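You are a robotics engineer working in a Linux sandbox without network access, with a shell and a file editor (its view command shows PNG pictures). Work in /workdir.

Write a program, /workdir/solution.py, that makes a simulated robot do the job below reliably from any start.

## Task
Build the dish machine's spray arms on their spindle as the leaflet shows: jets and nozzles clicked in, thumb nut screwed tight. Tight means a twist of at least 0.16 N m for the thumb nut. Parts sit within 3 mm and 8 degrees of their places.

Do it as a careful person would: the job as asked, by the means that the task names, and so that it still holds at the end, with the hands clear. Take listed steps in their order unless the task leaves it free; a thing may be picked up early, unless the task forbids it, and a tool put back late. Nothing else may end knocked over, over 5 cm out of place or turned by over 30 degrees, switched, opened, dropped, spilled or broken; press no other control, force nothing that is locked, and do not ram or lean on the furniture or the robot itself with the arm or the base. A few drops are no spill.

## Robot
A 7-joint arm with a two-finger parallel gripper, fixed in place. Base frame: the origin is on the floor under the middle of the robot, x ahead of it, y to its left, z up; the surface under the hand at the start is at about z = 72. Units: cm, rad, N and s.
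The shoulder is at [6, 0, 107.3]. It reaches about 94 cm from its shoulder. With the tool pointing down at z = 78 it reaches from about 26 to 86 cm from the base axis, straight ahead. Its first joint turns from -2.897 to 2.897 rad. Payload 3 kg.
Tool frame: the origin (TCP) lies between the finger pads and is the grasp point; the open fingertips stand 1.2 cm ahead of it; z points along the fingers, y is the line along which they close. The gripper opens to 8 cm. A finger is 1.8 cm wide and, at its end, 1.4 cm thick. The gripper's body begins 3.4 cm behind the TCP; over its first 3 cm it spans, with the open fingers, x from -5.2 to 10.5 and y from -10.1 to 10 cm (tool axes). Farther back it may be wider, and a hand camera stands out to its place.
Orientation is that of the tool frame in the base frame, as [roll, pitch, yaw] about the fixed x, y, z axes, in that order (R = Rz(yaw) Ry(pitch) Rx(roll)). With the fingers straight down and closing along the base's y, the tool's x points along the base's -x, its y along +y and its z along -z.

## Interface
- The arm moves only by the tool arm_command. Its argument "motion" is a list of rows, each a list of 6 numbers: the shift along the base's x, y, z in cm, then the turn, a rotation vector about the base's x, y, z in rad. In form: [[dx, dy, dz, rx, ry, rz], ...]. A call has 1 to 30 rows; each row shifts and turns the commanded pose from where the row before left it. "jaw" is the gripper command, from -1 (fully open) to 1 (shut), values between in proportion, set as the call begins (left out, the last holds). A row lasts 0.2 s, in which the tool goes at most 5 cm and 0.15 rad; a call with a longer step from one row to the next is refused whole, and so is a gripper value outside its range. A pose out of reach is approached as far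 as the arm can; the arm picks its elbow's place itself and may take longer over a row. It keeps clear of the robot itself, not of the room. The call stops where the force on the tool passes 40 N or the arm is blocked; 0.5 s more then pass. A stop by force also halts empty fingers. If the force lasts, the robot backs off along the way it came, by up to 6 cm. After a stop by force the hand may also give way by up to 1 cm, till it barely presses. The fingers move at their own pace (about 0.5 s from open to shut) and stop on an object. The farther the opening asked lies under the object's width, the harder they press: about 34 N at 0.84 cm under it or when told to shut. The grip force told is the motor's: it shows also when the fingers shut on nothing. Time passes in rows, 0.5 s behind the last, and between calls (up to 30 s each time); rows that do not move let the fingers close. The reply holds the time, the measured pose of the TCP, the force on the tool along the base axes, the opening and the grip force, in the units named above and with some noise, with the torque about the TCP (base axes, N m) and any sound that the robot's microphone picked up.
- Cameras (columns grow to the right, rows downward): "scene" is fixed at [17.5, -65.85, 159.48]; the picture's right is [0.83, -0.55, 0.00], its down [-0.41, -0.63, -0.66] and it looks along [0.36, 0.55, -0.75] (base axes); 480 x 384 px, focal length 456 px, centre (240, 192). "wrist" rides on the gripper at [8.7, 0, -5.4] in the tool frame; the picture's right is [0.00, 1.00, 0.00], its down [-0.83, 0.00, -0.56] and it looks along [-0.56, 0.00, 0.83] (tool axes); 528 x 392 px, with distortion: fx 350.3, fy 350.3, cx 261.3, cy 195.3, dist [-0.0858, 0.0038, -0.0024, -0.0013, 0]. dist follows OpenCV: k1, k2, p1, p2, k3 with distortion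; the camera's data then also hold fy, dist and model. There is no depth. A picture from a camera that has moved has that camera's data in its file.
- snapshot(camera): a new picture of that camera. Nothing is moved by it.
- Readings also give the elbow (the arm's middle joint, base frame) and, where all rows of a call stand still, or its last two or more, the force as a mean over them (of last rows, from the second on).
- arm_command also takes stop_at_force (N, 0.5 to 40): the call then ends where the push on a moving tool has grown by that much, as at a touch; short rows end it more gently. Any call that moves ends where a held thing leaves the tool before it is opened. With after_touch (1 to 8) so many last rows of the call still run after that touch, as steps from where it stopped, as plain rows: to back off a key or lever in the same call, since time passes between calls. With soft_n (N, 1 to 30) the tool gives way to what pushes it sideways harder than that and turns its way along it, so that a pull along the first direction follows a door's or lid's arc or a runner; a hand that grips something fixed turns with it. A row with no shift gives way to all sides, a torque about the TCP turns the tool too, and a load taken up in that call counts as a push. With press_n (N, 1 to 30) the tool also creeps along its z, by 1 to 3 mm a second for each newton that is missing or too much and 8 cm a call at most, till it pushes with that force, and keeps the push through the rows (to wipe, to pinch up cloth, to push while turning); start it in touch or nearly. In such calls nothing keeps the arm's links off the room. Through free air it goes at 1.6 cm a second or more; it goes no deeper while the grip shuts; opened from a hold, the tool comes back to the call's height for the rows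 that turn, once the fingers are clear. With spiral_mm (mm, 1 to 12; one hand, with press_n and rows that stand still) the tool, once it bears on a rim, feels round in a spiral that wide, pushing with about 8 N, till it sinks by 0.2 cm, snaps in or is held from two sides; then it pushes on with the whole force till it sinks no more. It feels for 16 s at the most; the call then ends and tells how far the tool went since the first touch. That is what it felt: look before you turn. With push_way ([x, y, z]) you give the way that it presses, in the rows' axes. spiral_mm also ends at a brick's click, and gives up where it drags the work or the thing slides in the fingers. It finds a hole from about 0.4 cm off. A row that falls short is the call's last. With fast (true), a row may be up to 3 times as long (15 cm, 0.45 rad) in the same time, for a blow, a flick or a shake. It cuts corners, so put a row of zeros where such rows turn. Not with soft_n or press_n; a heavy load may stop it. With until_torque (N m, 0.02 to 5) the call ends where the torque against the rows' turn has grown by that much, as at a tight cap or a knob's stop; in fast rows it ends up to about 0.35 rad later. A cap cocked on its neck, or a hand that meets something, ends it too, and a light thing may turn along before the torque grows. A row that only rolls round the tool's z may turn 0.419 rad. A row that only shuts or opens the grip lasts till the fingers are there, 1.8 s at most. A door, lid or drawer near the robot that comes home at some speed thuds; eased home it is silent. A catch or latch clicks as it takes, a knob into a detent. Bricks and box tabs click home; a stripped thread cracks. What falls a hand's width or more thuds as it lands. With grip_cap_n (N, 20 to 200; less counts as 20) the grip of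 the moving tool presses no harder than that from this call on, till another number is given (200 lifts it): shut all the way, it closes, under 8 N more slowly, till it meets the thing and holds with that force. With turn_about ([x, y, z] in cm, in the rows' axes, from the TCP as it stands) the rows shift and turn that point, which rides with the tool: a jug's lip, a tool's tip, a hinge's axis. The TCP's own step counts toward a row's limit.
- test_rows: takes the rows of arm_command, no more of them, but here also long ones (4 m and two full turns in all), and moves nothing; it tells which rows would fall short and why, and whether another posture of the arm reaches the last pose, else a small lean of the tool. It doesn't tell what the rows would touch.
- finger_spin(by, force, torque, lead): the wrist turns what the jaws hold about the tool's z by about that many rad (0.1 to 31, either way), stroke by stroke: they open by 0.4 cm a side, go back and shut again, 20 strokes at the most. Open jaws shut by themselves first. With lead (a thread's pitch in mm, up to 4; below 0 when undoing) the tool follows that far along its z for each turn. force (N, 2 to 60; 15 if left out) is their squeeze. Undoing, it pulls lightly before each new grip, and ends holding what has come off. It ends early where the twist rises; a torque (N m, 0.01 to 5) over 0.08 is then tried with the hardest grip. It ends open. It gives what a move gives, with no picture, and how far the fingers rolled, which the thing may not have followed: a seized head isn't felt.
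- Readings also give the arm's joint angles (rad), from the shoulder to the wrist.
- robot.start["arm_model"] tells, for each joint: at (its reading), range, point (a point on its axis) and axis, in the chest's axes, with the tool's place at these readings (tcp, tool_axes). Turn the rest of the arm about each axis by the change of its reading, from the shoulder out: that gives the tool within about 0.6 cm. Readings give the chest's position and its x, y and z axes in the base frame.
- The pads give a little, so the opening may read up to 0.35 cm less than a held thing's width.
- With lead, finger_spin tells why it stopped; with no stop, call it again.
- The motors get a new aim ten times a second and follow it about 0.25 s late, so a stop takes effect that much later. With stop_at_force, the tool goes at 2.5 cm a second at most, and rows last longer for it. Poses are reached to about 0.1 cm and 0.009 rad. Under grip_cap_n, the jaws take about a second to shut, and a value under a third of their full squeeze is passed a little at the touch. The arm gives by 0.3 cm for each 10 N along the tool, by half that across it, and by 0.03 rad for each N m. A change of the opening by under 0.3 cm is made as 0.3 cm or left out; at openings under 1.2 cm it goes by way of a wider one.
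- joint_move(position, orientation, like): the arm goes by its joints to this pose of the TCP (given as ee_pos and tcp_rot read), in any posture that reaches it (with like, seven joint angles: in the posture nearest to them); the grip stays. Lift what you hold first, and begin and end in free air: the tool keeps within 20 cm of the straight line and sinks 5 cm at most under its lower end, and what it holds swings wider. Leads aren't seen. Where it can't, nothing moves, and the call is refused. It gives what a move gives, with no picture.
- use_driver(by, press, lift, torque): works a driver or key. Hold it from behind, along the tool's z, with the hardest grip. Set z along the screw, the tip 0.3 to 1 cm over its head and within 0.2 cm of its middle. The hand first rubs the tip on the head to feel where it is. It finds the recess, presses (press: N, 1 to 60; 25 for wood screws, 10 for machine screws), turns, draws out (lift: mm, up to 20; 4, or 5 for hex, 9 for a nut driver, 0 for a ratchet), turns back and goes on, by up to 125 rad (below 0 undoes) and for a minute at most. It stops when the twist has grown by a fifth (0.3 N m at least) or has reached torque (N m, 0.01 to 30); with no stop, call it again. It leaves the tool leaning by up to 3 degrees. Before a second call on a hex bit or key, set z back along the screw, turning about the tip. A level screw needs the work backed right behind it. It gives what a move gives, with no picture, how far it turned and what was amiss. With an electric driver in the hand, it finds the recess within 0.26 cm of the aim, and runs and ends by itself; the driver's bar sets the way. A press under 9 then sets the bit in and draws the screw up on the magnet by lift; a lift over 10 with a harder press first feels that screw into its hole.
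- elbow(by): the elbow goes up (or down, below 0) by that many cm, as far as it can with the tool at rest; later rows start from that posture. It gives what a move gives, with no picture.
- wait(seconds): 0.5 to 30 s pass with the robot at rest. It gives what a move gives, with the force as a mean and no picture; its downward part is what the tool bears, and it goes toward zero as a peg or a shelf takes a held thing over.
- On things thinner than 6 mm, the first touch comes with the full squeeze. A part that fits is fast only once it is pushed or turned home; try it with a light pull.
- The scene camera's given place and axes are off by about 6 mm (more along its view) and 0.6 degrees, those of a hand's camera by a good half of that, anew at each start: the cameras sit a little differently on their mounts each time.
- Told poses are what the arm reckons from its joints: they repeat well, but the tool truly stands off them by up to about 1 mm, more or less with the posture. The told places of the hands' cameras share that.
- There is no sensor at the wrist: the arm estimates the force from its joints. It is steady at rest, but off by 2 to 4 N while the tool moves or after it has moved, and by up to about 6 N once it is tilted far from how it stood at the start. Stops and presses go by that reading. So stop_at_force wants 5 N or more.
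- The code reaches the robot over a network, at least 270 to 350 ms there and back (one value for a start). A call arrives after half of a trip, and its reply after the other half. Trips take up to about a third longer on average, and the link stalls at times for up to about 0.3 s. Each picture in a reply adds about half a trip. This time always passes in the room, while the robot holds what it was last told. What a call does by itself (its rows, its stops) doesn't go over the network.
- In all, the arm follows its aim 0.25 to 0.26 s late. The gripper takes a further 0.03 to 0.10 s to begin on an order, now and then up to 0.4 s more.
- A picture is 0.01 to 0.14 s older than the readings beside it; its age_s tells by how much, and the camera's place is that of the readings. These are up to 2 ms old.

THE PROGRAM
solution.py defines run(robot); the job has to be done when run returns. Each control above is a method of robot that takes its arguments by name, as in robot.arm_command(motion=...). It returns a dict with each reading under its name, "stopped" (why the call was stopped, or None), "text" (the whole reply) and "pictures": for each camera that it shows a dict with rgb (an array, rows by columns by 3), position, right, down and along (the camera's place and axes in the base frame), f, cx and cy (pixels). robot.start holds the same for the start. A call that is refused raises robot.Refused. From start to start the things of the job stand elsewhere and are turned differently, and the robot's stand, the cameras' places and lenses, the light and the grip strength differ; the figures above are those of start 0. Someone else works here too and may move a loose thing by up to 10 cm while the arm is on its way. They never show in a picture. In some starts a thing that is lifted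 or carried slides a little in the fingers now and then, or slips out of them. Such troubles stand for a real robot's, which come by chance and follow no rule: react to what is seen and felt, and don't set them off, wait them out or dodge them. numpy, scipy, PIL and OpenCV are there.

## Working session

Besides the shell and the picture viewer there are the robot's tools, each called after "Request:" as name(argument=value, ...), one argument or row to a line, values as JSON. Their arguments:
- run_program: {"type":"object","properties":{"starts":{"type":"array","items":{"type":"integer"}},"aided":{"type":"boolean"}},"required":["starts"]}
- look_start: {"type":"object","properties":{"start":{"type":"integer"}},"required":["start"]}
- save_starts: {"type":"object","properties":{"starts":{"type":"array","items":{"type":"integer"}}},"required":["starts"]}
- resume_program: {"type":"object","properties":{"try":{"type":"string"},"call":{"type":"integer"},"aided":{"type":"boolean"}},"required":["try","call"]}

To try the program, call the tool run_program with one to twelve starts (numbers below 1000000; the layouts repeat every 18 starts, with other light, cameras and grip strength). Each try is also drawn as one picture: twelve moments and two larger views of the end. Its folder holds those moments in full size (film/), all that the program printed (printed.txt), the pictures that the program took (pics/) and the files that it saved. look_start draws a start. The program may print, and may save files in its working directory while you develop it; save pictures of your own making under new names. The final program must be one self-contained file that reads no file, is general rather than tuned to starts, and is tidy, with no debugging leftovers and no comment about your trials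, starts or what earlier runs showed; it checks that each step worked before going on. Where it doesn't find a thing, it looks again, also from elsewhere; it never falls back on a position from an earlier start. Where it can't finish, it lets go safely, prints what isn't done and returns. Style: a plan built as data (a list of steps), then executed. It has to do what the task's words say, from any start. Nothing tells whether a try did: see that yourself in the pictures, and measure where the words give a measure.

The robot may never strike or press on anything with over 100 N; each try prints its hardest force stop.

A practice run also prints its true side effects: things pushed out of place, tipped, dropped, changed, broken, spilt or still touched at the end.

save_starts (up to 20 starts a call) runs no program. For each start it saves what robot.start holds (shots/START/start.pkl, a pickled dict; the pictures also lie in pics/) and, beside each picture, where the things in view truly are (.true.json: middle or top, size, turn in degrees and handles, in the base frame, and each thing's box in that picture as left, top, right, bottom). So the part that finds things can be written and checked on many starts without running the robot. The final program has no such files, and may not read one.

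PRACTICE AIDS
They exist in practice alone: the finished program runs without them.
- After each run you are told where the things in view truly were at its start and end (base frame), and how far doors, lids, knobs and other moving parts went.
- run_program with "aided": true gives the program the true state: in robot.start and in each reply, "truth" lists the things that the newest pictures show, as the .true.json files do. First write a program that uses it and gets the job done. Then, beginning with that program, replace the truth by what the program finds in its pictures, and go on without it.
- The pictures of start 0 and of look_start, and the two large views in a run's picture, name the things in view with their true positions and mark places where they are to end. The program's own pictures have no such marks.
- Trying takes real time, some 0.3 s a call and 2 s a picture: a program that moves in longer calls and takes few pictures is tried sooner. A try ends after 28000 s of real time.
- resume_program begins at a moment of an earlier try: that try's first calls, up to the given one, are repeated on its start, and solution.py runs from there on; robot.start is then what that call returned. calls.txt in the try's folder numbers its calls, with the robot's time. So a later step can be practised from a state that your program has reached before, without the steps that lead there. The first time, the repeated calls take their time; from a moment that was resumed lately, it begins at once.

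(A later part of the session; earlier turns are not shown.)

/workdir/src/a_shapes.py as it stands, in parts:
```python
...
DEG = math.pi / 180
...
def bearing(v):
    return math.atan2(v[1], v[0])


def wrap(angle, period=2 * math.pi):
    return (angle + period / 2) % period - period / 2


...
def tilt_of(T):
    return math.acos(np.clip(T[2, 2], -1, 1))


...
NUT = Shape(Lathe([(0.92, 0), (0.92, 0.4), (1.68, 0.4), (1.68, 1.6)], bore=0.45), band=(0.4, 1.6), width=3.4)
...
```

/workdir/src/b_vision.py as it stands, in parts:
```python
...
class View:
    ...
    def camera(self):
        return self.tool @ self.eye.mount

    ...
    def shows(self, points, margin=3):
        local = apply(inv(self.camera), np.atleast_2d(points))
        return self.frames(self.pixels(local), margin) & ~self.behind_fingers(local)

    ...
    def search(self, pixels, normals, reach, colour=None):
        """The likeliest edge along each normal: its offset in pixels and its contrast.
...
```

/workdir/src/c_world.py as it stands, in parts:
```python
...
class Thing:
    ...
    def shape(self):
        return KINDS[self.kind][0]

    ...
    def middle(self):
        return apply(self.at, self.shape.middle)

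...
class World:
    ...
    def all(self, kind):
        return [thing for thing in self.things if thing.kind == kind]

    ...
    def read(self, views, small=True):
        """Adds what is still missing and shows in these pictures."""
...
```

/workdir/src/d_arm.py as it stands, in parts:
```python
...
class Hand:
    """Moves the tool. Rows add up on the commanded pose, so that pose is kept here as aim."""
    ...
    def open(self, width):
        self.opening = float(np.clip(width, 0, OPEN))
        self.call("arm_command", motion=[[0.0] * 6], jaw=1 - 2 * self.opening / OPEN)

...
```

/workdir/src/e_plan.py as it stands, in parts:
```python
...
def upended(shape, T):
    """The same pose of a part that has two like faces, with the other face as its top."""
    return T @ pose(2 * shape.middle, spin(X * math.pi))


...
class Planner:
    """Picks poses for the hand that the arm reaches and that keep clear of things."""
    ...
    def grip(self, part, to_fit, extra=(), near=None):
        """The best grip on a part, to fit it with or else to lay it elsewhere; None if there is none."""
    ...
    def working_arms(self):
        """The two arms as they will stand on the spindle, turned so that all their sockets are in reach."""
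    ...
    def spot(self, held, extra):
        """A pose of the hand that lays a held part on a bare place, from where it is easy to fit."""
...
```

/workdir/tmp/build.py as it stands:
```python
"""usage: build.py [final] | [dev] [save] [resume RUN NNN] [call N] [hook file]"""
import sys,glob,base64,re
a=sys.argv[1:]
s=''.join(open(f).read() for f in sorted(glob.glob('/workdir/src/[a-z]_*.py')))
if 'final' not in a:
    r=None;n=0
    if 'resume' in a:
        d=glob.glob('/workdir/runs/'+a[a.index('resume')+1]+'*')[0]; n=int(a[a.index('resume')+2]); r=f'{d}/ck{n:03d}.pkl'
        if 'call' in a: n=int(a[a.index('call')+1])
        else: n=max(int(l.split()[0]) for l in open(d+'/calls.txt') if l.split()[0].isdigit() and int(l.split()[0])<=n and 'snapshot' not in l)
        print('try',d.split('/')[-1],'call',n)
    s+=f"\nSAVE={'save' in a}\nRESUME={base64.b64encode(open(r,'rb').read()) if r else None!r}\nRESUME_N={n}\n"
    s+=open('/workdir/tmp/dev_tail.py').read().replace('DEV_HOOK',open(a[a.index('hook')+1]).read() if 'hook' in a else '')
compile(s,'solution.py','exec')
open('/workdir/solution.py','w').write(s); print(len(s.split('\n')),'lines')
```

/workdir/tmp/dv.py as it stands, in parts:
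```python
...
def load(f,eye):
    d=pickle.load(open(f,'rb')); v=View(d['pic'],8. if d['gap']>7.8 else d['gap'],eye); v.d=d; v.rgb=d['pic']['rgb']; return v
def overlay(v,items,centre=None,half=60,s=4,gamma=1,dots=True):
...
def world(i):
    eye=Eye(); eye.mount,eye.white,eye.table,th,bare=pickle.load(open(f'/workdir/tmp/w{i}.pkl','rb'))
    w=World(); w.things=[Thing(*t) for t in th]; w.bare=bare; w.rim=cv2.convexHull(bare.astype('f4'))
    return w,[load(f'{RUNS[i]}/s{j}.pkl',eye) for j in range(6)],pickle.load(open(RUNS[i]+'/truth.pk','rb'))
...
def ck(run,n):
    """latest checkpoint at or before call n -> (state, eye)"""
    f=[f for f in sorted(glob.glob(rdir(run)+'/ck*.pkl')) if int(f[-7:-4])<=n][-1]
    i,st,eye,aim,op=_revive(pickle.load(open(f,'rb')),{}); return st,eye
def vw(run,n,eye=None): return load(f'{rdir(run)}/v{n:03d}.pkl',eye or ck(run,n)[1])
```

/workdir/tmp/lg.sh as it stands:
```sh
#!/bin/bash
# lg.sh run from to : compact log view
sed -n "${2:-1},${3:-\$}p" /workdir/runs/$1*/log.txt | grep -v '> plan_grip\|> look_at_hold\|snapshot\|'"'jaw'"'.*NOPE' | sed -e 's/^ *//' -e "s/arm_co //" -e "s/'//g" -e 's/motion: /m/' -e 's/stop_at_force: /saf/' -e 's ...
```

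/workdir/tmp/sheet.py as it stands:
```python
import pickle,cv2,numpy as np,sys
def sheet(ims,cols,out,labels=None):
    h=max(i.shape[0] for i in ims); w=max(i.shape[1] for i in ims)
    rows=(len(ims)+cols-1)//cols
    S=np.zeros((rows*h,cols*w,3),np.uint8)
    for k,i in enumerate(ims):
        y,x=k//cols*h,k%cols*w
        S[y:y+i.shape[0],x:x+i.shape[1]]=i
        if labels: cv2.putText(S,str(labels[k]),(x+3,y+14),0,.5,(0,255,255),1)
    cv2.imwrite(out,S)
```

```bash
cd /workdir && export OMP_NUM_THREADS=1 OPENBLAS_NUM_THREADS=1 && W=250 tmp/lg.sh 016 | grep -B2 "DEPTH" | grep "saf" | cut -c1-150; grep -A1 "DEPTH" runs/016_start3/log.txt | grep -o "#[0-9]*" | tr -d '#' | tr '\n' ' '; grep -m1 "stopped in row" runs/016_start3/log.txt | cut -c100-600; python - <<'E'
exec(open('tmp/dv.py').read())
import re
L=open('runs/016_start3/log.txt').read().split('\n')
ns=[int(re.search(r'#(\d+)',L[i+1])[1]) for i,l in enumerate(L) if 'DEPTH' in l]
st,eye=ck('015',434)
ims=[cv2.resize(vw('016',n,eye).rgb[200:392,164:364,::-1],None,fx=1.6,fy=1.6,interpolation=cv2.INTER_CUBIC) for n in ns]
for n in ns:
    v=vw('016',n,eye); print(n,[(t['name'][6:9],t['centre'],t['tilt'],t['yaw']) for t in v.d['truth'] if t['name']=='rinse arm' or (t['name']=='rinse nozzle' and t['centre'][1]>-8 and t['centre'][2]>80)])
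sheet(ims,5,'tmp/a.png',ns)
E
```

```text
#455 {m30, saf5} p=[58.4, -4.76, 83.68] F=[2.0, -5.3, 3.8] gap=1.39 stopped in row 10["stopped in row 10: the force on the tool changed by as much as 
#463 {m30, saf5} p=[57.75, -5.09, 83.47] F=[2.0, -4.8, 6.3] gap=1.39 stopped in row 13["stopped in row 13: the force on the tool changed by as much as
#471 {m30, saf5} p=[57.66, -4.9, 83.4] F=[1.7, -4.4, 3.7] gap=1.39 stopped in row 14["stopped in row 14: the force on the tool changed by as much as w
#479 {m30, saf5} p=[57.76, -4.9, 83.52] F=[2.2, -5.2, 3.6] gap=1.39 stopped in row 11["stopped in row 11: the force on the tool changed by as much as 
#487 {m30, saf5} p=[57.79, -5.26, 83.57] F=[1.7, -5.5, 5.0] gap=1.39 stopped in row 12["stopped in row 12: the force on the tool changed by as much as
#495 {m30, saf5} p=[57.64, -4.79, 82.73] F=[1.8, -4.7, 4.2] gap=1.39 stopped in row 21["stopped in row 21: the force on the tool changed by as much as
#503 {m30, saf5} p=[59.48, -4.48, 83.64] F=[0.9, -3.7, 4.5] gap=1.39 stopped in row 10["stopped in row 10: the force on the tool changed by as much as
#511 {m30, saf5} p=[59.42, -4.58, 83.57] F=[2.0, -4.4, 4.5] gap=1.39 stopped in row 11["stopped in row 11: the force on the tool changed by as much as
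#519 {m30, saf5} p=[59.07, -5.0, 83.61] F=[2.8, -5.5, 3.8] gap=1.39 stopped in row 12["stopped in row 12: the force on the tool changed by as much as 
#527 {m30, saf5} p=[58.86, -4.33, 83.48] F=[3.1, -5.5, 3.6] gap=1.39 stopped in row 12["stopped in row 12: the force on the tool changed by as much as
#535 {m30, saf5} p=[59.24, -4.55, 83.55] F=[1.2, -5.6, 3.7] gap=1.39 stopped in row 11["stopped in row 11: the force on the tool changed by as much as
#543 {m30, saf5} p=[60.64, -4.91, 83.55] F=[2.3, -5.9, 4.1] gap=1.39 stopped in row 12["stopped in row 12: the force on the tool changed by as much as
#551 {m30, saf5} p=[60.59, -4.44, 83.36] F=[2.4, -4.7, 4.5] gap=1.39 stopped in row 13["stopped in row 13: the force on the tool changed by as much as
456 464 472 480 488 496 504 512 520 528 536 544 552  gap=1.39  stopped in row 10: the force on the tool changed by as much as was asked; the commanded pose now lies on the row's line, as far along as the tool got ["stopped in row 10: the force on the tool changed by as much as was asked; the commanded pose now lies on the row's line, as far along as the tool got"]
456 [('arm', [61.5, -16.0, 82.2], 4, -71.0), ('noz', [58.6, -5.4, 83.0], 0, -64.0)]
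464 [('arm', [61.5, -16.0, 82.2], 4, -71.0), ('noz', [57.9, -5.7, 82.8], 5, -64.0)]
472 [('arm', [61.5, -16.0, 82.2], 5, -71.0), ('noz', [57.9, -5.6, 82.8], 2, -64.0)]
480 [('arm', [61.5, -16.0, 82.2], 4, -71.0), ('noz', [58.0, -5.6, 82.9], 1, -64.0)]
488 [('arm', [61.5, -16.0, 82.2], 4, -71.0), ('noz', [58.0, -6.0, 83.0], 1, -64.0)]
496 [('arm', [61.5, -16.0, 82.2], 4, -80.0), ('noz', [57.8, -5.5, 82.1], 4, -64.0)]
504 [('arm', [61.5, -16.0, 82.2], 4, -80.0), ('noz', [59.7, -5.1, 83.0], 0, -64.0)]
512 [('arm', [61.5, -16.0, 82.2], 4, -78.0), ('noz', [59.6, -5.3, 83.0], 1, -64.0)]
520 [('arm', [61.5, -16.0, 82.2], 4, -78.0), ('noz', [59.3, -5.7, 83.0], 1, -64.0)]
528 [('arm', [61.5, -16.0, 82.2], 4, -78.0), ('noz', [59.0, -5.0, 82.9], 1, -64.0)]
536 [('arm', [61.5, -16.0, 82.2], 4, -86.0), ('noz', [59.4, -5.2, 83.0], 1, -65.0)]
544 [('arm', [61.5, -16.0, 82.2], 4, -86.0), ('noz', [60.8, -5.6, 83.0], 2, -65.0)]
552 [('arm', [61.5, -16.0, 82.2], 4, -86.0), ('noz', [60.8, -5.1, 82.8], 3, -65.0)]
```

View /workdir/tmp/a.png

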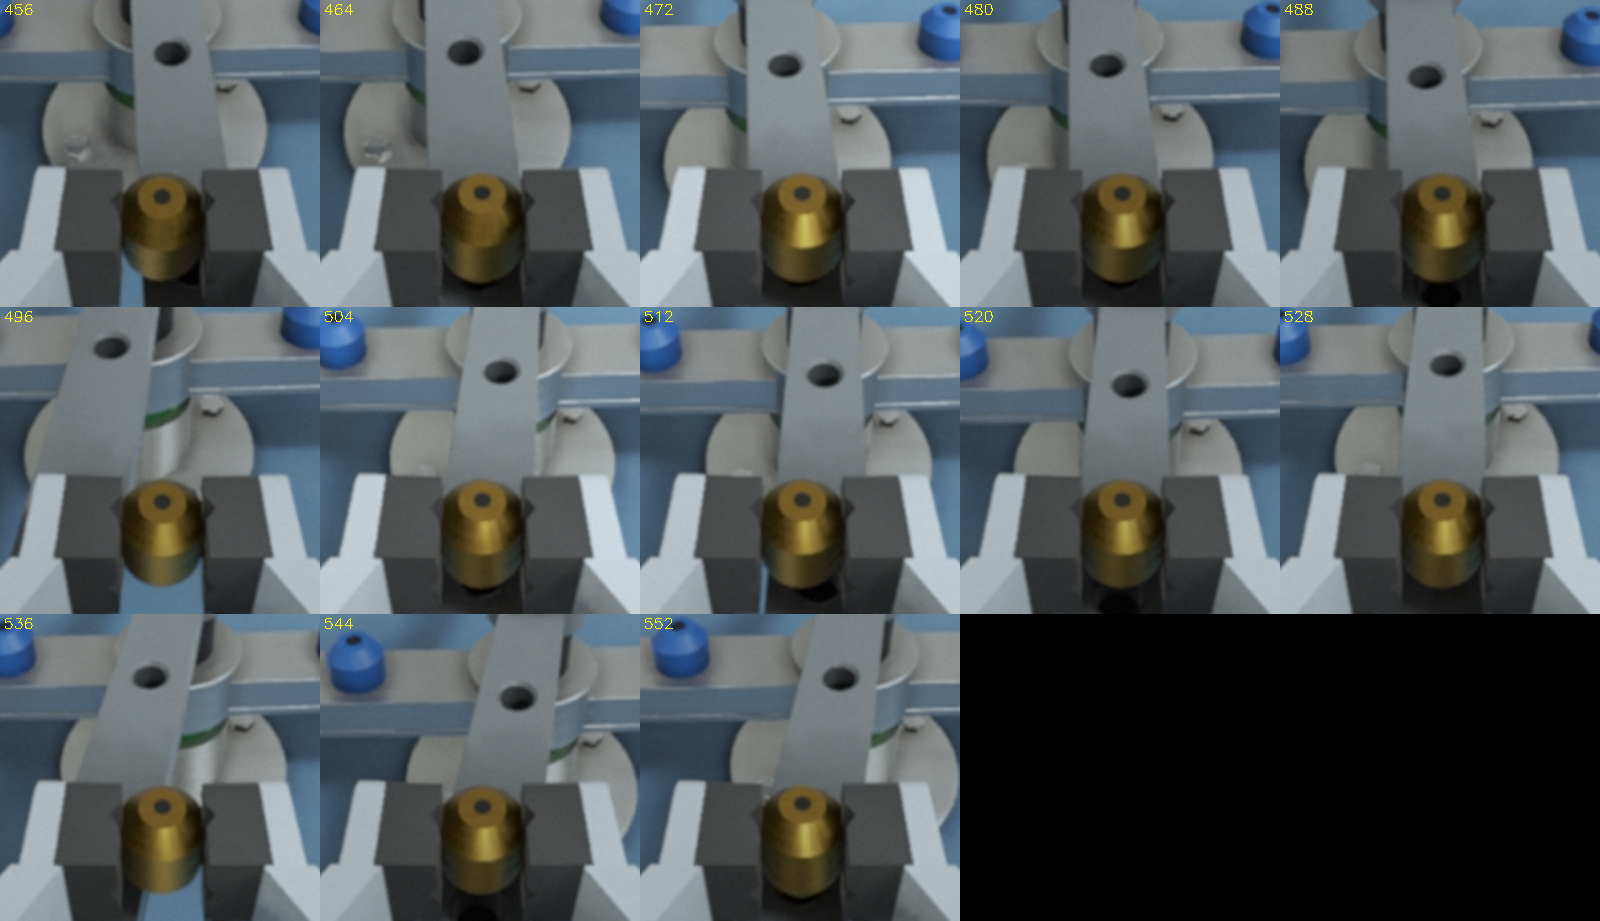

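```bash
cd /workdir && export OMP_NUM_THREADS=1 OPENBLAS_NUM_THREADS=1
cat > tmp/p1.py <<'E'
exec(open('tmp/dv.py').read())
st,L=pickle.load(open('runs/010_start0/q.pkl','rb'))
class Rb: start=st
def setup(i):
    w,V,T=world(i); hand=Hand(Rb); pl=Planner(hand,w)
    if i==0: n=w.one('nut'); n.at=upended(NUT,n.at)
    return w,V,T,hand,pl
def one(i):
    w,V,T,hand,pl=setup(i); sp=w.one('spindle'); s=f'{i}: r={norm(sp.at[:2,3]):.0f} '; t0=time.time()
    A,B=pl.working_arms(); s+=f'slant {wrap(bearing(A.at[:3,0])-bearing(sp.at[:3,3]))/DEG:.0f}'
    for th in w.things:
        if th.shape.band is None: continue
        ex={'bearing':[],'wash arm':[],'red jet':[A],'blue jet':[A],'spacer':[A],'rinse arm':[A]}.get(th.kind,[A,B])
        g=pl.grip(th,True,ex)
        if g is None:
            g2=pl.grip(th,False); s+=f' | {th.kind} r={norm(th.middle[:2]):.0f} d={norm((th.middle-sp.middle)[:2]):.0f} t={tilt_of(th.at)/DEG:.0f} '
            if g2 is None: s+='!!NONE'; continue
            hand.aim=g2.tool; t=pl.spot(g2,[A,B])
            s+=f'c{g2.cost:.1f} w{g2.width:.1f} ->'+(f'{tilt_of(t@g2.hold)/DEG:.0f} r{norm(t[:2,3]):.0f}' if t is not None else '!!NOSPOT')
        elif g.cost>2.6 or g.opening<g.width+1: s+=f' | ({th.kind} c{g.cost:.1f} o{g.opening-g.width:.1f})'
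    return s+f' t={time.time()-t0:.0f}'
if __name__=='__main__':
    import multiprocessing as mp
    cv2.setNumThreads(1)
    with mp.Pool(2) as p:
        for s in p.imap(one,[int(a) for a in sys.argv[1:]] or range(18)): print(s,flush=True)
E
time python tmp/p1.py
```

```text
0: r=67 slant 30 | red jet r=59 d=9 t=89 c0.2 w2.1 ->90 r57 | blue jet r=52 d=15 t=90 c0.3 w2.1 ->91 r57 | nozzle r=83 d=17 t=92 c0.4 w1.5 ->91 r59 | nozzle r=84 d=42 t=92 c3.1 w2.3 ->90 r59 | nut r=92 d=32 t=178 c6.8 w3.4 ->97 r59 t=20
1: r=67 slant 30 | nozzle r=76 d=9 t=88 c1.6 w2.3 ->90 r58 | nozzle r=69 d=10 t=89 c0.3 w1.5 ->90 r58 | nozzle r=71 d=4 t=98 c1.1 w1.5 ->91 r58 | nut r=62 d=6 t=4 c0.4 w3.4 ->1 r58 t=18
2: r=67 slant 30 | red jet r=66 d=12 t=90 c0.2 w2.1 ->90 r57 | red jet r=54 d=14 t=89 c0.2 w2.1 ->90 r49 | blue jet r=64 d=10 t=89 c0.2 w2.1 ->90 r49 | washer r=78 d=33 t=2 !!NONE | nozzle r=77 d=10 t=90 c0.3 w1.5 ->90 r57 | nozzle r=63 d=16 t=90 c0.3 w1.5 ->90 r57 | nozzle r=71 d=7 t=88 c2.0 w2.3 ->90 r57 | nut r=76 d=8 t=1 c0.4 w3.4 ->0 r56 t=28
3: r=63 slant 30 | blue jet r=74 d=10 t=90 c0.3 w2.1 ->90 r58 | blue jet r=48 d=20 t=90 c0.3 w2.1 ->90 r58 | nozzle r=65 d=6 t=91 c2.7 w2.3 ->90 r55 | nozzle r=89 d=36 t=90 c1.0 w1.5 ->90 r60 | nozzle r=58 d=12 t=88 c0.3 w1.5 ->89 r58 | nut r=69 d=7 t=1 c0.4 w3.4 ->1 r59 t=17
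4: r=62 slant -30 | (wash arm c1.3 o0.7) | red jet r=77 d=15 t=89 c0.2 w2.1 ->90 r58 | blue jet r=44 d=26 t=90 c0.4 w2.1 ->91 r58 | nozzle r=56 d=22 t=90 c1.5 w2.3 ->90 r50 | nozzle r=51 d=14 t=90 c0.3 w1.5 ->89 r59 | nozzle r=66 d=4 t=90 !!NONE t=16
5: r=68 slant -30 | blue jet r=72 d=9 t=133 c0.8 w2.1 ->90 r58 | blue jet r=79 d=11 t=91 c0.2 w2.1 ->90 r58 | nozzle r=82 d=15 t=87 c0.4 w1.5 ->91 r58 | nozzle r=74 d=9 t=91 c1.6 w2.3 ->90 r58 | nozzle r=91 d=33 t=92 !!NONE t=13
6: r=72 slant -30 | rinse arm r=91 d=28 t=0 !!NONE | red jet r=86 d=17 t=90 c0.5 w2.1 ->91 r59 | red jet r=78 d=10 t=88 c1.6 w2.6 ->90 r59 | blue jet r=80 d=11 t=90 c0.2 w2.1 ->90 r57 | nozzle r=61 d=20 t=90 c0.2 w1.5 ->90 r57 | nut r=75 d=10 t=1 c0.4 w3.4 ->0 r59 t=18
7: r=67 slant 30 | (wash arm c2.2 o0.7) | red jet r=73 d=8 t=88 c1.6 w2.6 ->90 r50 | blue jet r=51 d=16 t=88 c0.3 w2.1 ->90 r50 | nozzle r=61 d=10 t=91 c0.3 w1.5 ->90 r58 | nut r=69 d=11 t=1 c0.4 w3.4 ->0 r58 t=20
8: r=67 slant 30 | nozzle r=81 d=23 t=90 c1.5 w2.3 ->90 r65 | nozzle r=55 d=13 t=91 c0.3 w1.5 ->90 r42 | nozzle r=72 d=14 t=87 c0.2 w1.5 ->90 r65 t=13
9: r=72 slant -30 | wash arm r=88 d=27 t=0 c1.3 w4.8 ->!!NOSPOT | blue jet r=69 d=10 t=90 c0.2 w2.1 ->90 r57 | nozzle r=72 d=13 t=88 c1.7 w2.3 ->90 r53 | nozzle r=82 d=30 t=82 c2.0 w1.5 ->90 r58 t=14
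10: r=72 slant -30 | rinse arm r=66 d=7 t=0 c1.6 w3.6 ->0 r51 | red jet r=57 d=18 t=89 c0.2 w2.1 ->90 r54 | blue jet r=81 d=21 t=89 c1.5 w2.6 ->90 r54 | nozzle r=91 d=28 t=86 c1.4 w1.5 ->89 r59 | nozzle r=80 d=9 t=78 c0.3 w1.5 ->90 r59 | nozzle r=86 d=24 t=87 c2.9 w2.3 ->90 r59 | nut r=80 d=19 t=47 c0.9 w3.4 ->2 r59 t=23
11: r=77 slant 45 | red jet r=90 d=16 t=86 c2.0 w2.6 ->90 r56 | nozzle r=74 d=11 t=91 c0.3 w1.5 ->91 r57 | nozzle r=71 d=10 t=89 c0.3 w1.5 ->90 r56 | nozzle r=80 d=34 t=90 !!NONE t=15
12: r=68 slant 30 | blue jet r=87 d=38 t=89 c0.7 w2.1 ->90 r59 | nozzle r=83 d=16 t=78 c1.1 w1.5 ->90 r62 | nozzle r=55 d=18 t=90 c0.3 w1.5 ->90 r44 | nozzle r=72 d=6 t=92 c2.9 w2.3 ->90 r59 t=23
13: r=72 slant -30 | rinse arm r=85 d=22 t=0 c1.1 w3.6 ->0 r69 | red jet r=81 d=11 t=90 c0.2 w2.1 ->90 r51 | nozzle r=65 d=27 t=91 c3.4 w2.3 ->90 r58 | nozzle r=64 d=11 t=91 c0.3 w1.5 ->90 r54 | nozzle r=79 d=8 t=89 c0.3 w1.5 ->91 r58 | nut r=84 d=13 t=0 c0.5 w3.4 ->1 r59 t=16
14: r=62 slant -30 | red jet r=53 d=11 t=87 c0.2 w2.1 ->90 r57 | blue jet r=65 d=11 t=90 c0.2 w2.1 ->91 r57 | nozzle r=80 d=21 t=90 c1.9 w1.5 ->91 r57 | nozzle r=52 d=16 t=91 c0.3 w1.5 ->91 r57 | nut r=72 d=11 t=1 c0.4 w3.4 ->1 r57 t=17
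15: r=67 slant 30 | red jet r=62 d=9 t=90 c1.5 w2.6 ->90 r58 | blue jet r=49 d=18 t=90 c0.2 w2.1 ->90 r58 | blue jet r=79 d=14 t=89 c0.2 w2.1 ->90 r58 | nozzle r=68 d=7 t=90 c1.5 w1.5 ->89 r58 | nozzle r=65 d=12 t=88 c0.3 w1.5 ->89 r58 | (nozzle c1.4 o0.7) t=15
16: r=73 slant 45 | rinse arm r=93 d=31 t=0 !!NONE | red jet r=63 d=11 t=89 c0.2 w2.1 ->90 r52 | red jet r=78 d=10 t=90 c0.2 w2.1 ->90 r53 | blue jet r=86 d=13 t=89 c0.3 w2.1 ->90 r58 | washer r=85 d=33 t=2 !!NONE | nozzle r=76 d=5 t=91 c1.6 w1.5 ->91 r56 | nozzle r=85 d=14 t=91 c0.5 w1.5 ->90 r58 | nozzle r=88 d=15 t=89 c2.2 w2.3 ->90 r58 | nut r=81 d=15 t=0 c0.4 w3.4 ->0 r58 t=27
17: r=72 slant -30 | blue jet r=61 d=12 t=89 c0.2 w2.1 ->90 r58 | blue jet r=62 d=13 t=90 c0.2 w2.1 ->90 r58 | nozzle r=66 d=9 t=89 c0.5 w1.5 ->89 r58 | nozzle r=65 d=15 t=89 c0.2 w1.5 ->90 r58 | spacer r=81 d=11 t=1 c1.2 w2.8 ->0 r58 | nut r=74 d=8 t=1 c0.4 w3.4 ->0 r58 t=21
real	2m50.098s
user	4m14.356s
sys	0m0.674s
```

```bash
cd /workdir && export OMP_NUM_THREADS=1 OPENBLAS_NUM_THREADS=1 && cat > tmp/p2.py <<'E'
exec(open('tmp/p1.py').read().split("if __name__")[0])
ims=[];lab=[]
for i,k,r,h in ((2,'washer',78,60),(16,'washer',85,60),(4,'nozzle',66,60),(5,'nozzle',91,90),(11,'nozzle',80,90),(6,'rinse arm',91,170),(16,'rinse arm',93,170),(9,'wash arm',88,170),(10,'rinse arm',66,170),(5,'blue jet',72,60)):
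    w,V,T,hand,pl=setup(i); th=min(w.all(k),key=lambda t:abs(norm(t.middle[:2])-r))
    v=min([v for v in V if v.shows(th.middle)[0]],key=lambda v:norm(v.camera[:3,3]-th.middle))
    ims.append(overlay(v,[(th.shape,th.at)],half=h,s=160/h,dots=False)); lab.append(f'{i} {k}')
    print(i,k,th.middle,'axis',th.at[:3,2],'x',th.at[:3,0],'rel heading of axis',round(wrap(bearing(th.at[:3,0 if th.shape.sockets else 2])-bearing(th.middle))/DEG))
sheet(ims,5,'tmp/a.png',lab)
E
python tmp/p2.py
```

```text
2 washer [ 64.793 -43.909  74.189] axis [-0.013  0.029  0.999] x [1.    0.003 0.013] rel heading of axis 148
16 washer [ 68.823 -49.305  74.182] axis [-0.036 -0.     0.999] x [ 0.999 -0.002  0.036] rel heading of axis -144
4 nozzle [65.254 -5.743 73.289] axis [ 0.654 -0.757 -0.007] x [-0.005  0.006 -1.   ] rel heading of axis -44
5 nozzle [ 78.26  -47.184  72.545] axis [ 0.999  0.03  -0.029] x [-0.029 -0.001 -1.   ] rel heading of axis 33
11 nozzle [ 69.824 -38.936  72.413] axis [-0.052 -0.999 -0.005] x [ 0.     0.005 -1.   ] rel heading of axis -64
6 rinse arm [82.219 39.539 72.92 ] axis [ 0. -0.  1.] x [-0.725  0.689  0.   ] rel heading of axis 111
16 rinse arm [ 81.181 -45.196  72.94 ] axis [-0.  0.  1.] x [ 0.458  0.889 -0.   ] rel heading of axis 92
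9 wash arm [44.716 75.919 73.191] axis [-0.    -0.001  1.   ] x [-0.709  0.705  0.   ] rel heading of axis 76
10 rinse arm [56.05  35.641 72.907] axis [-0.    -0.001  1.   ] x [1.    0.024 0.   ] rel heading of axis -31
5 blue jet [71.557 -8.353 73.154] axis [ 0.071 -0.73  -0.68 ] x [ 0.007  0.682 -0.731] rel heading of axis -78
```

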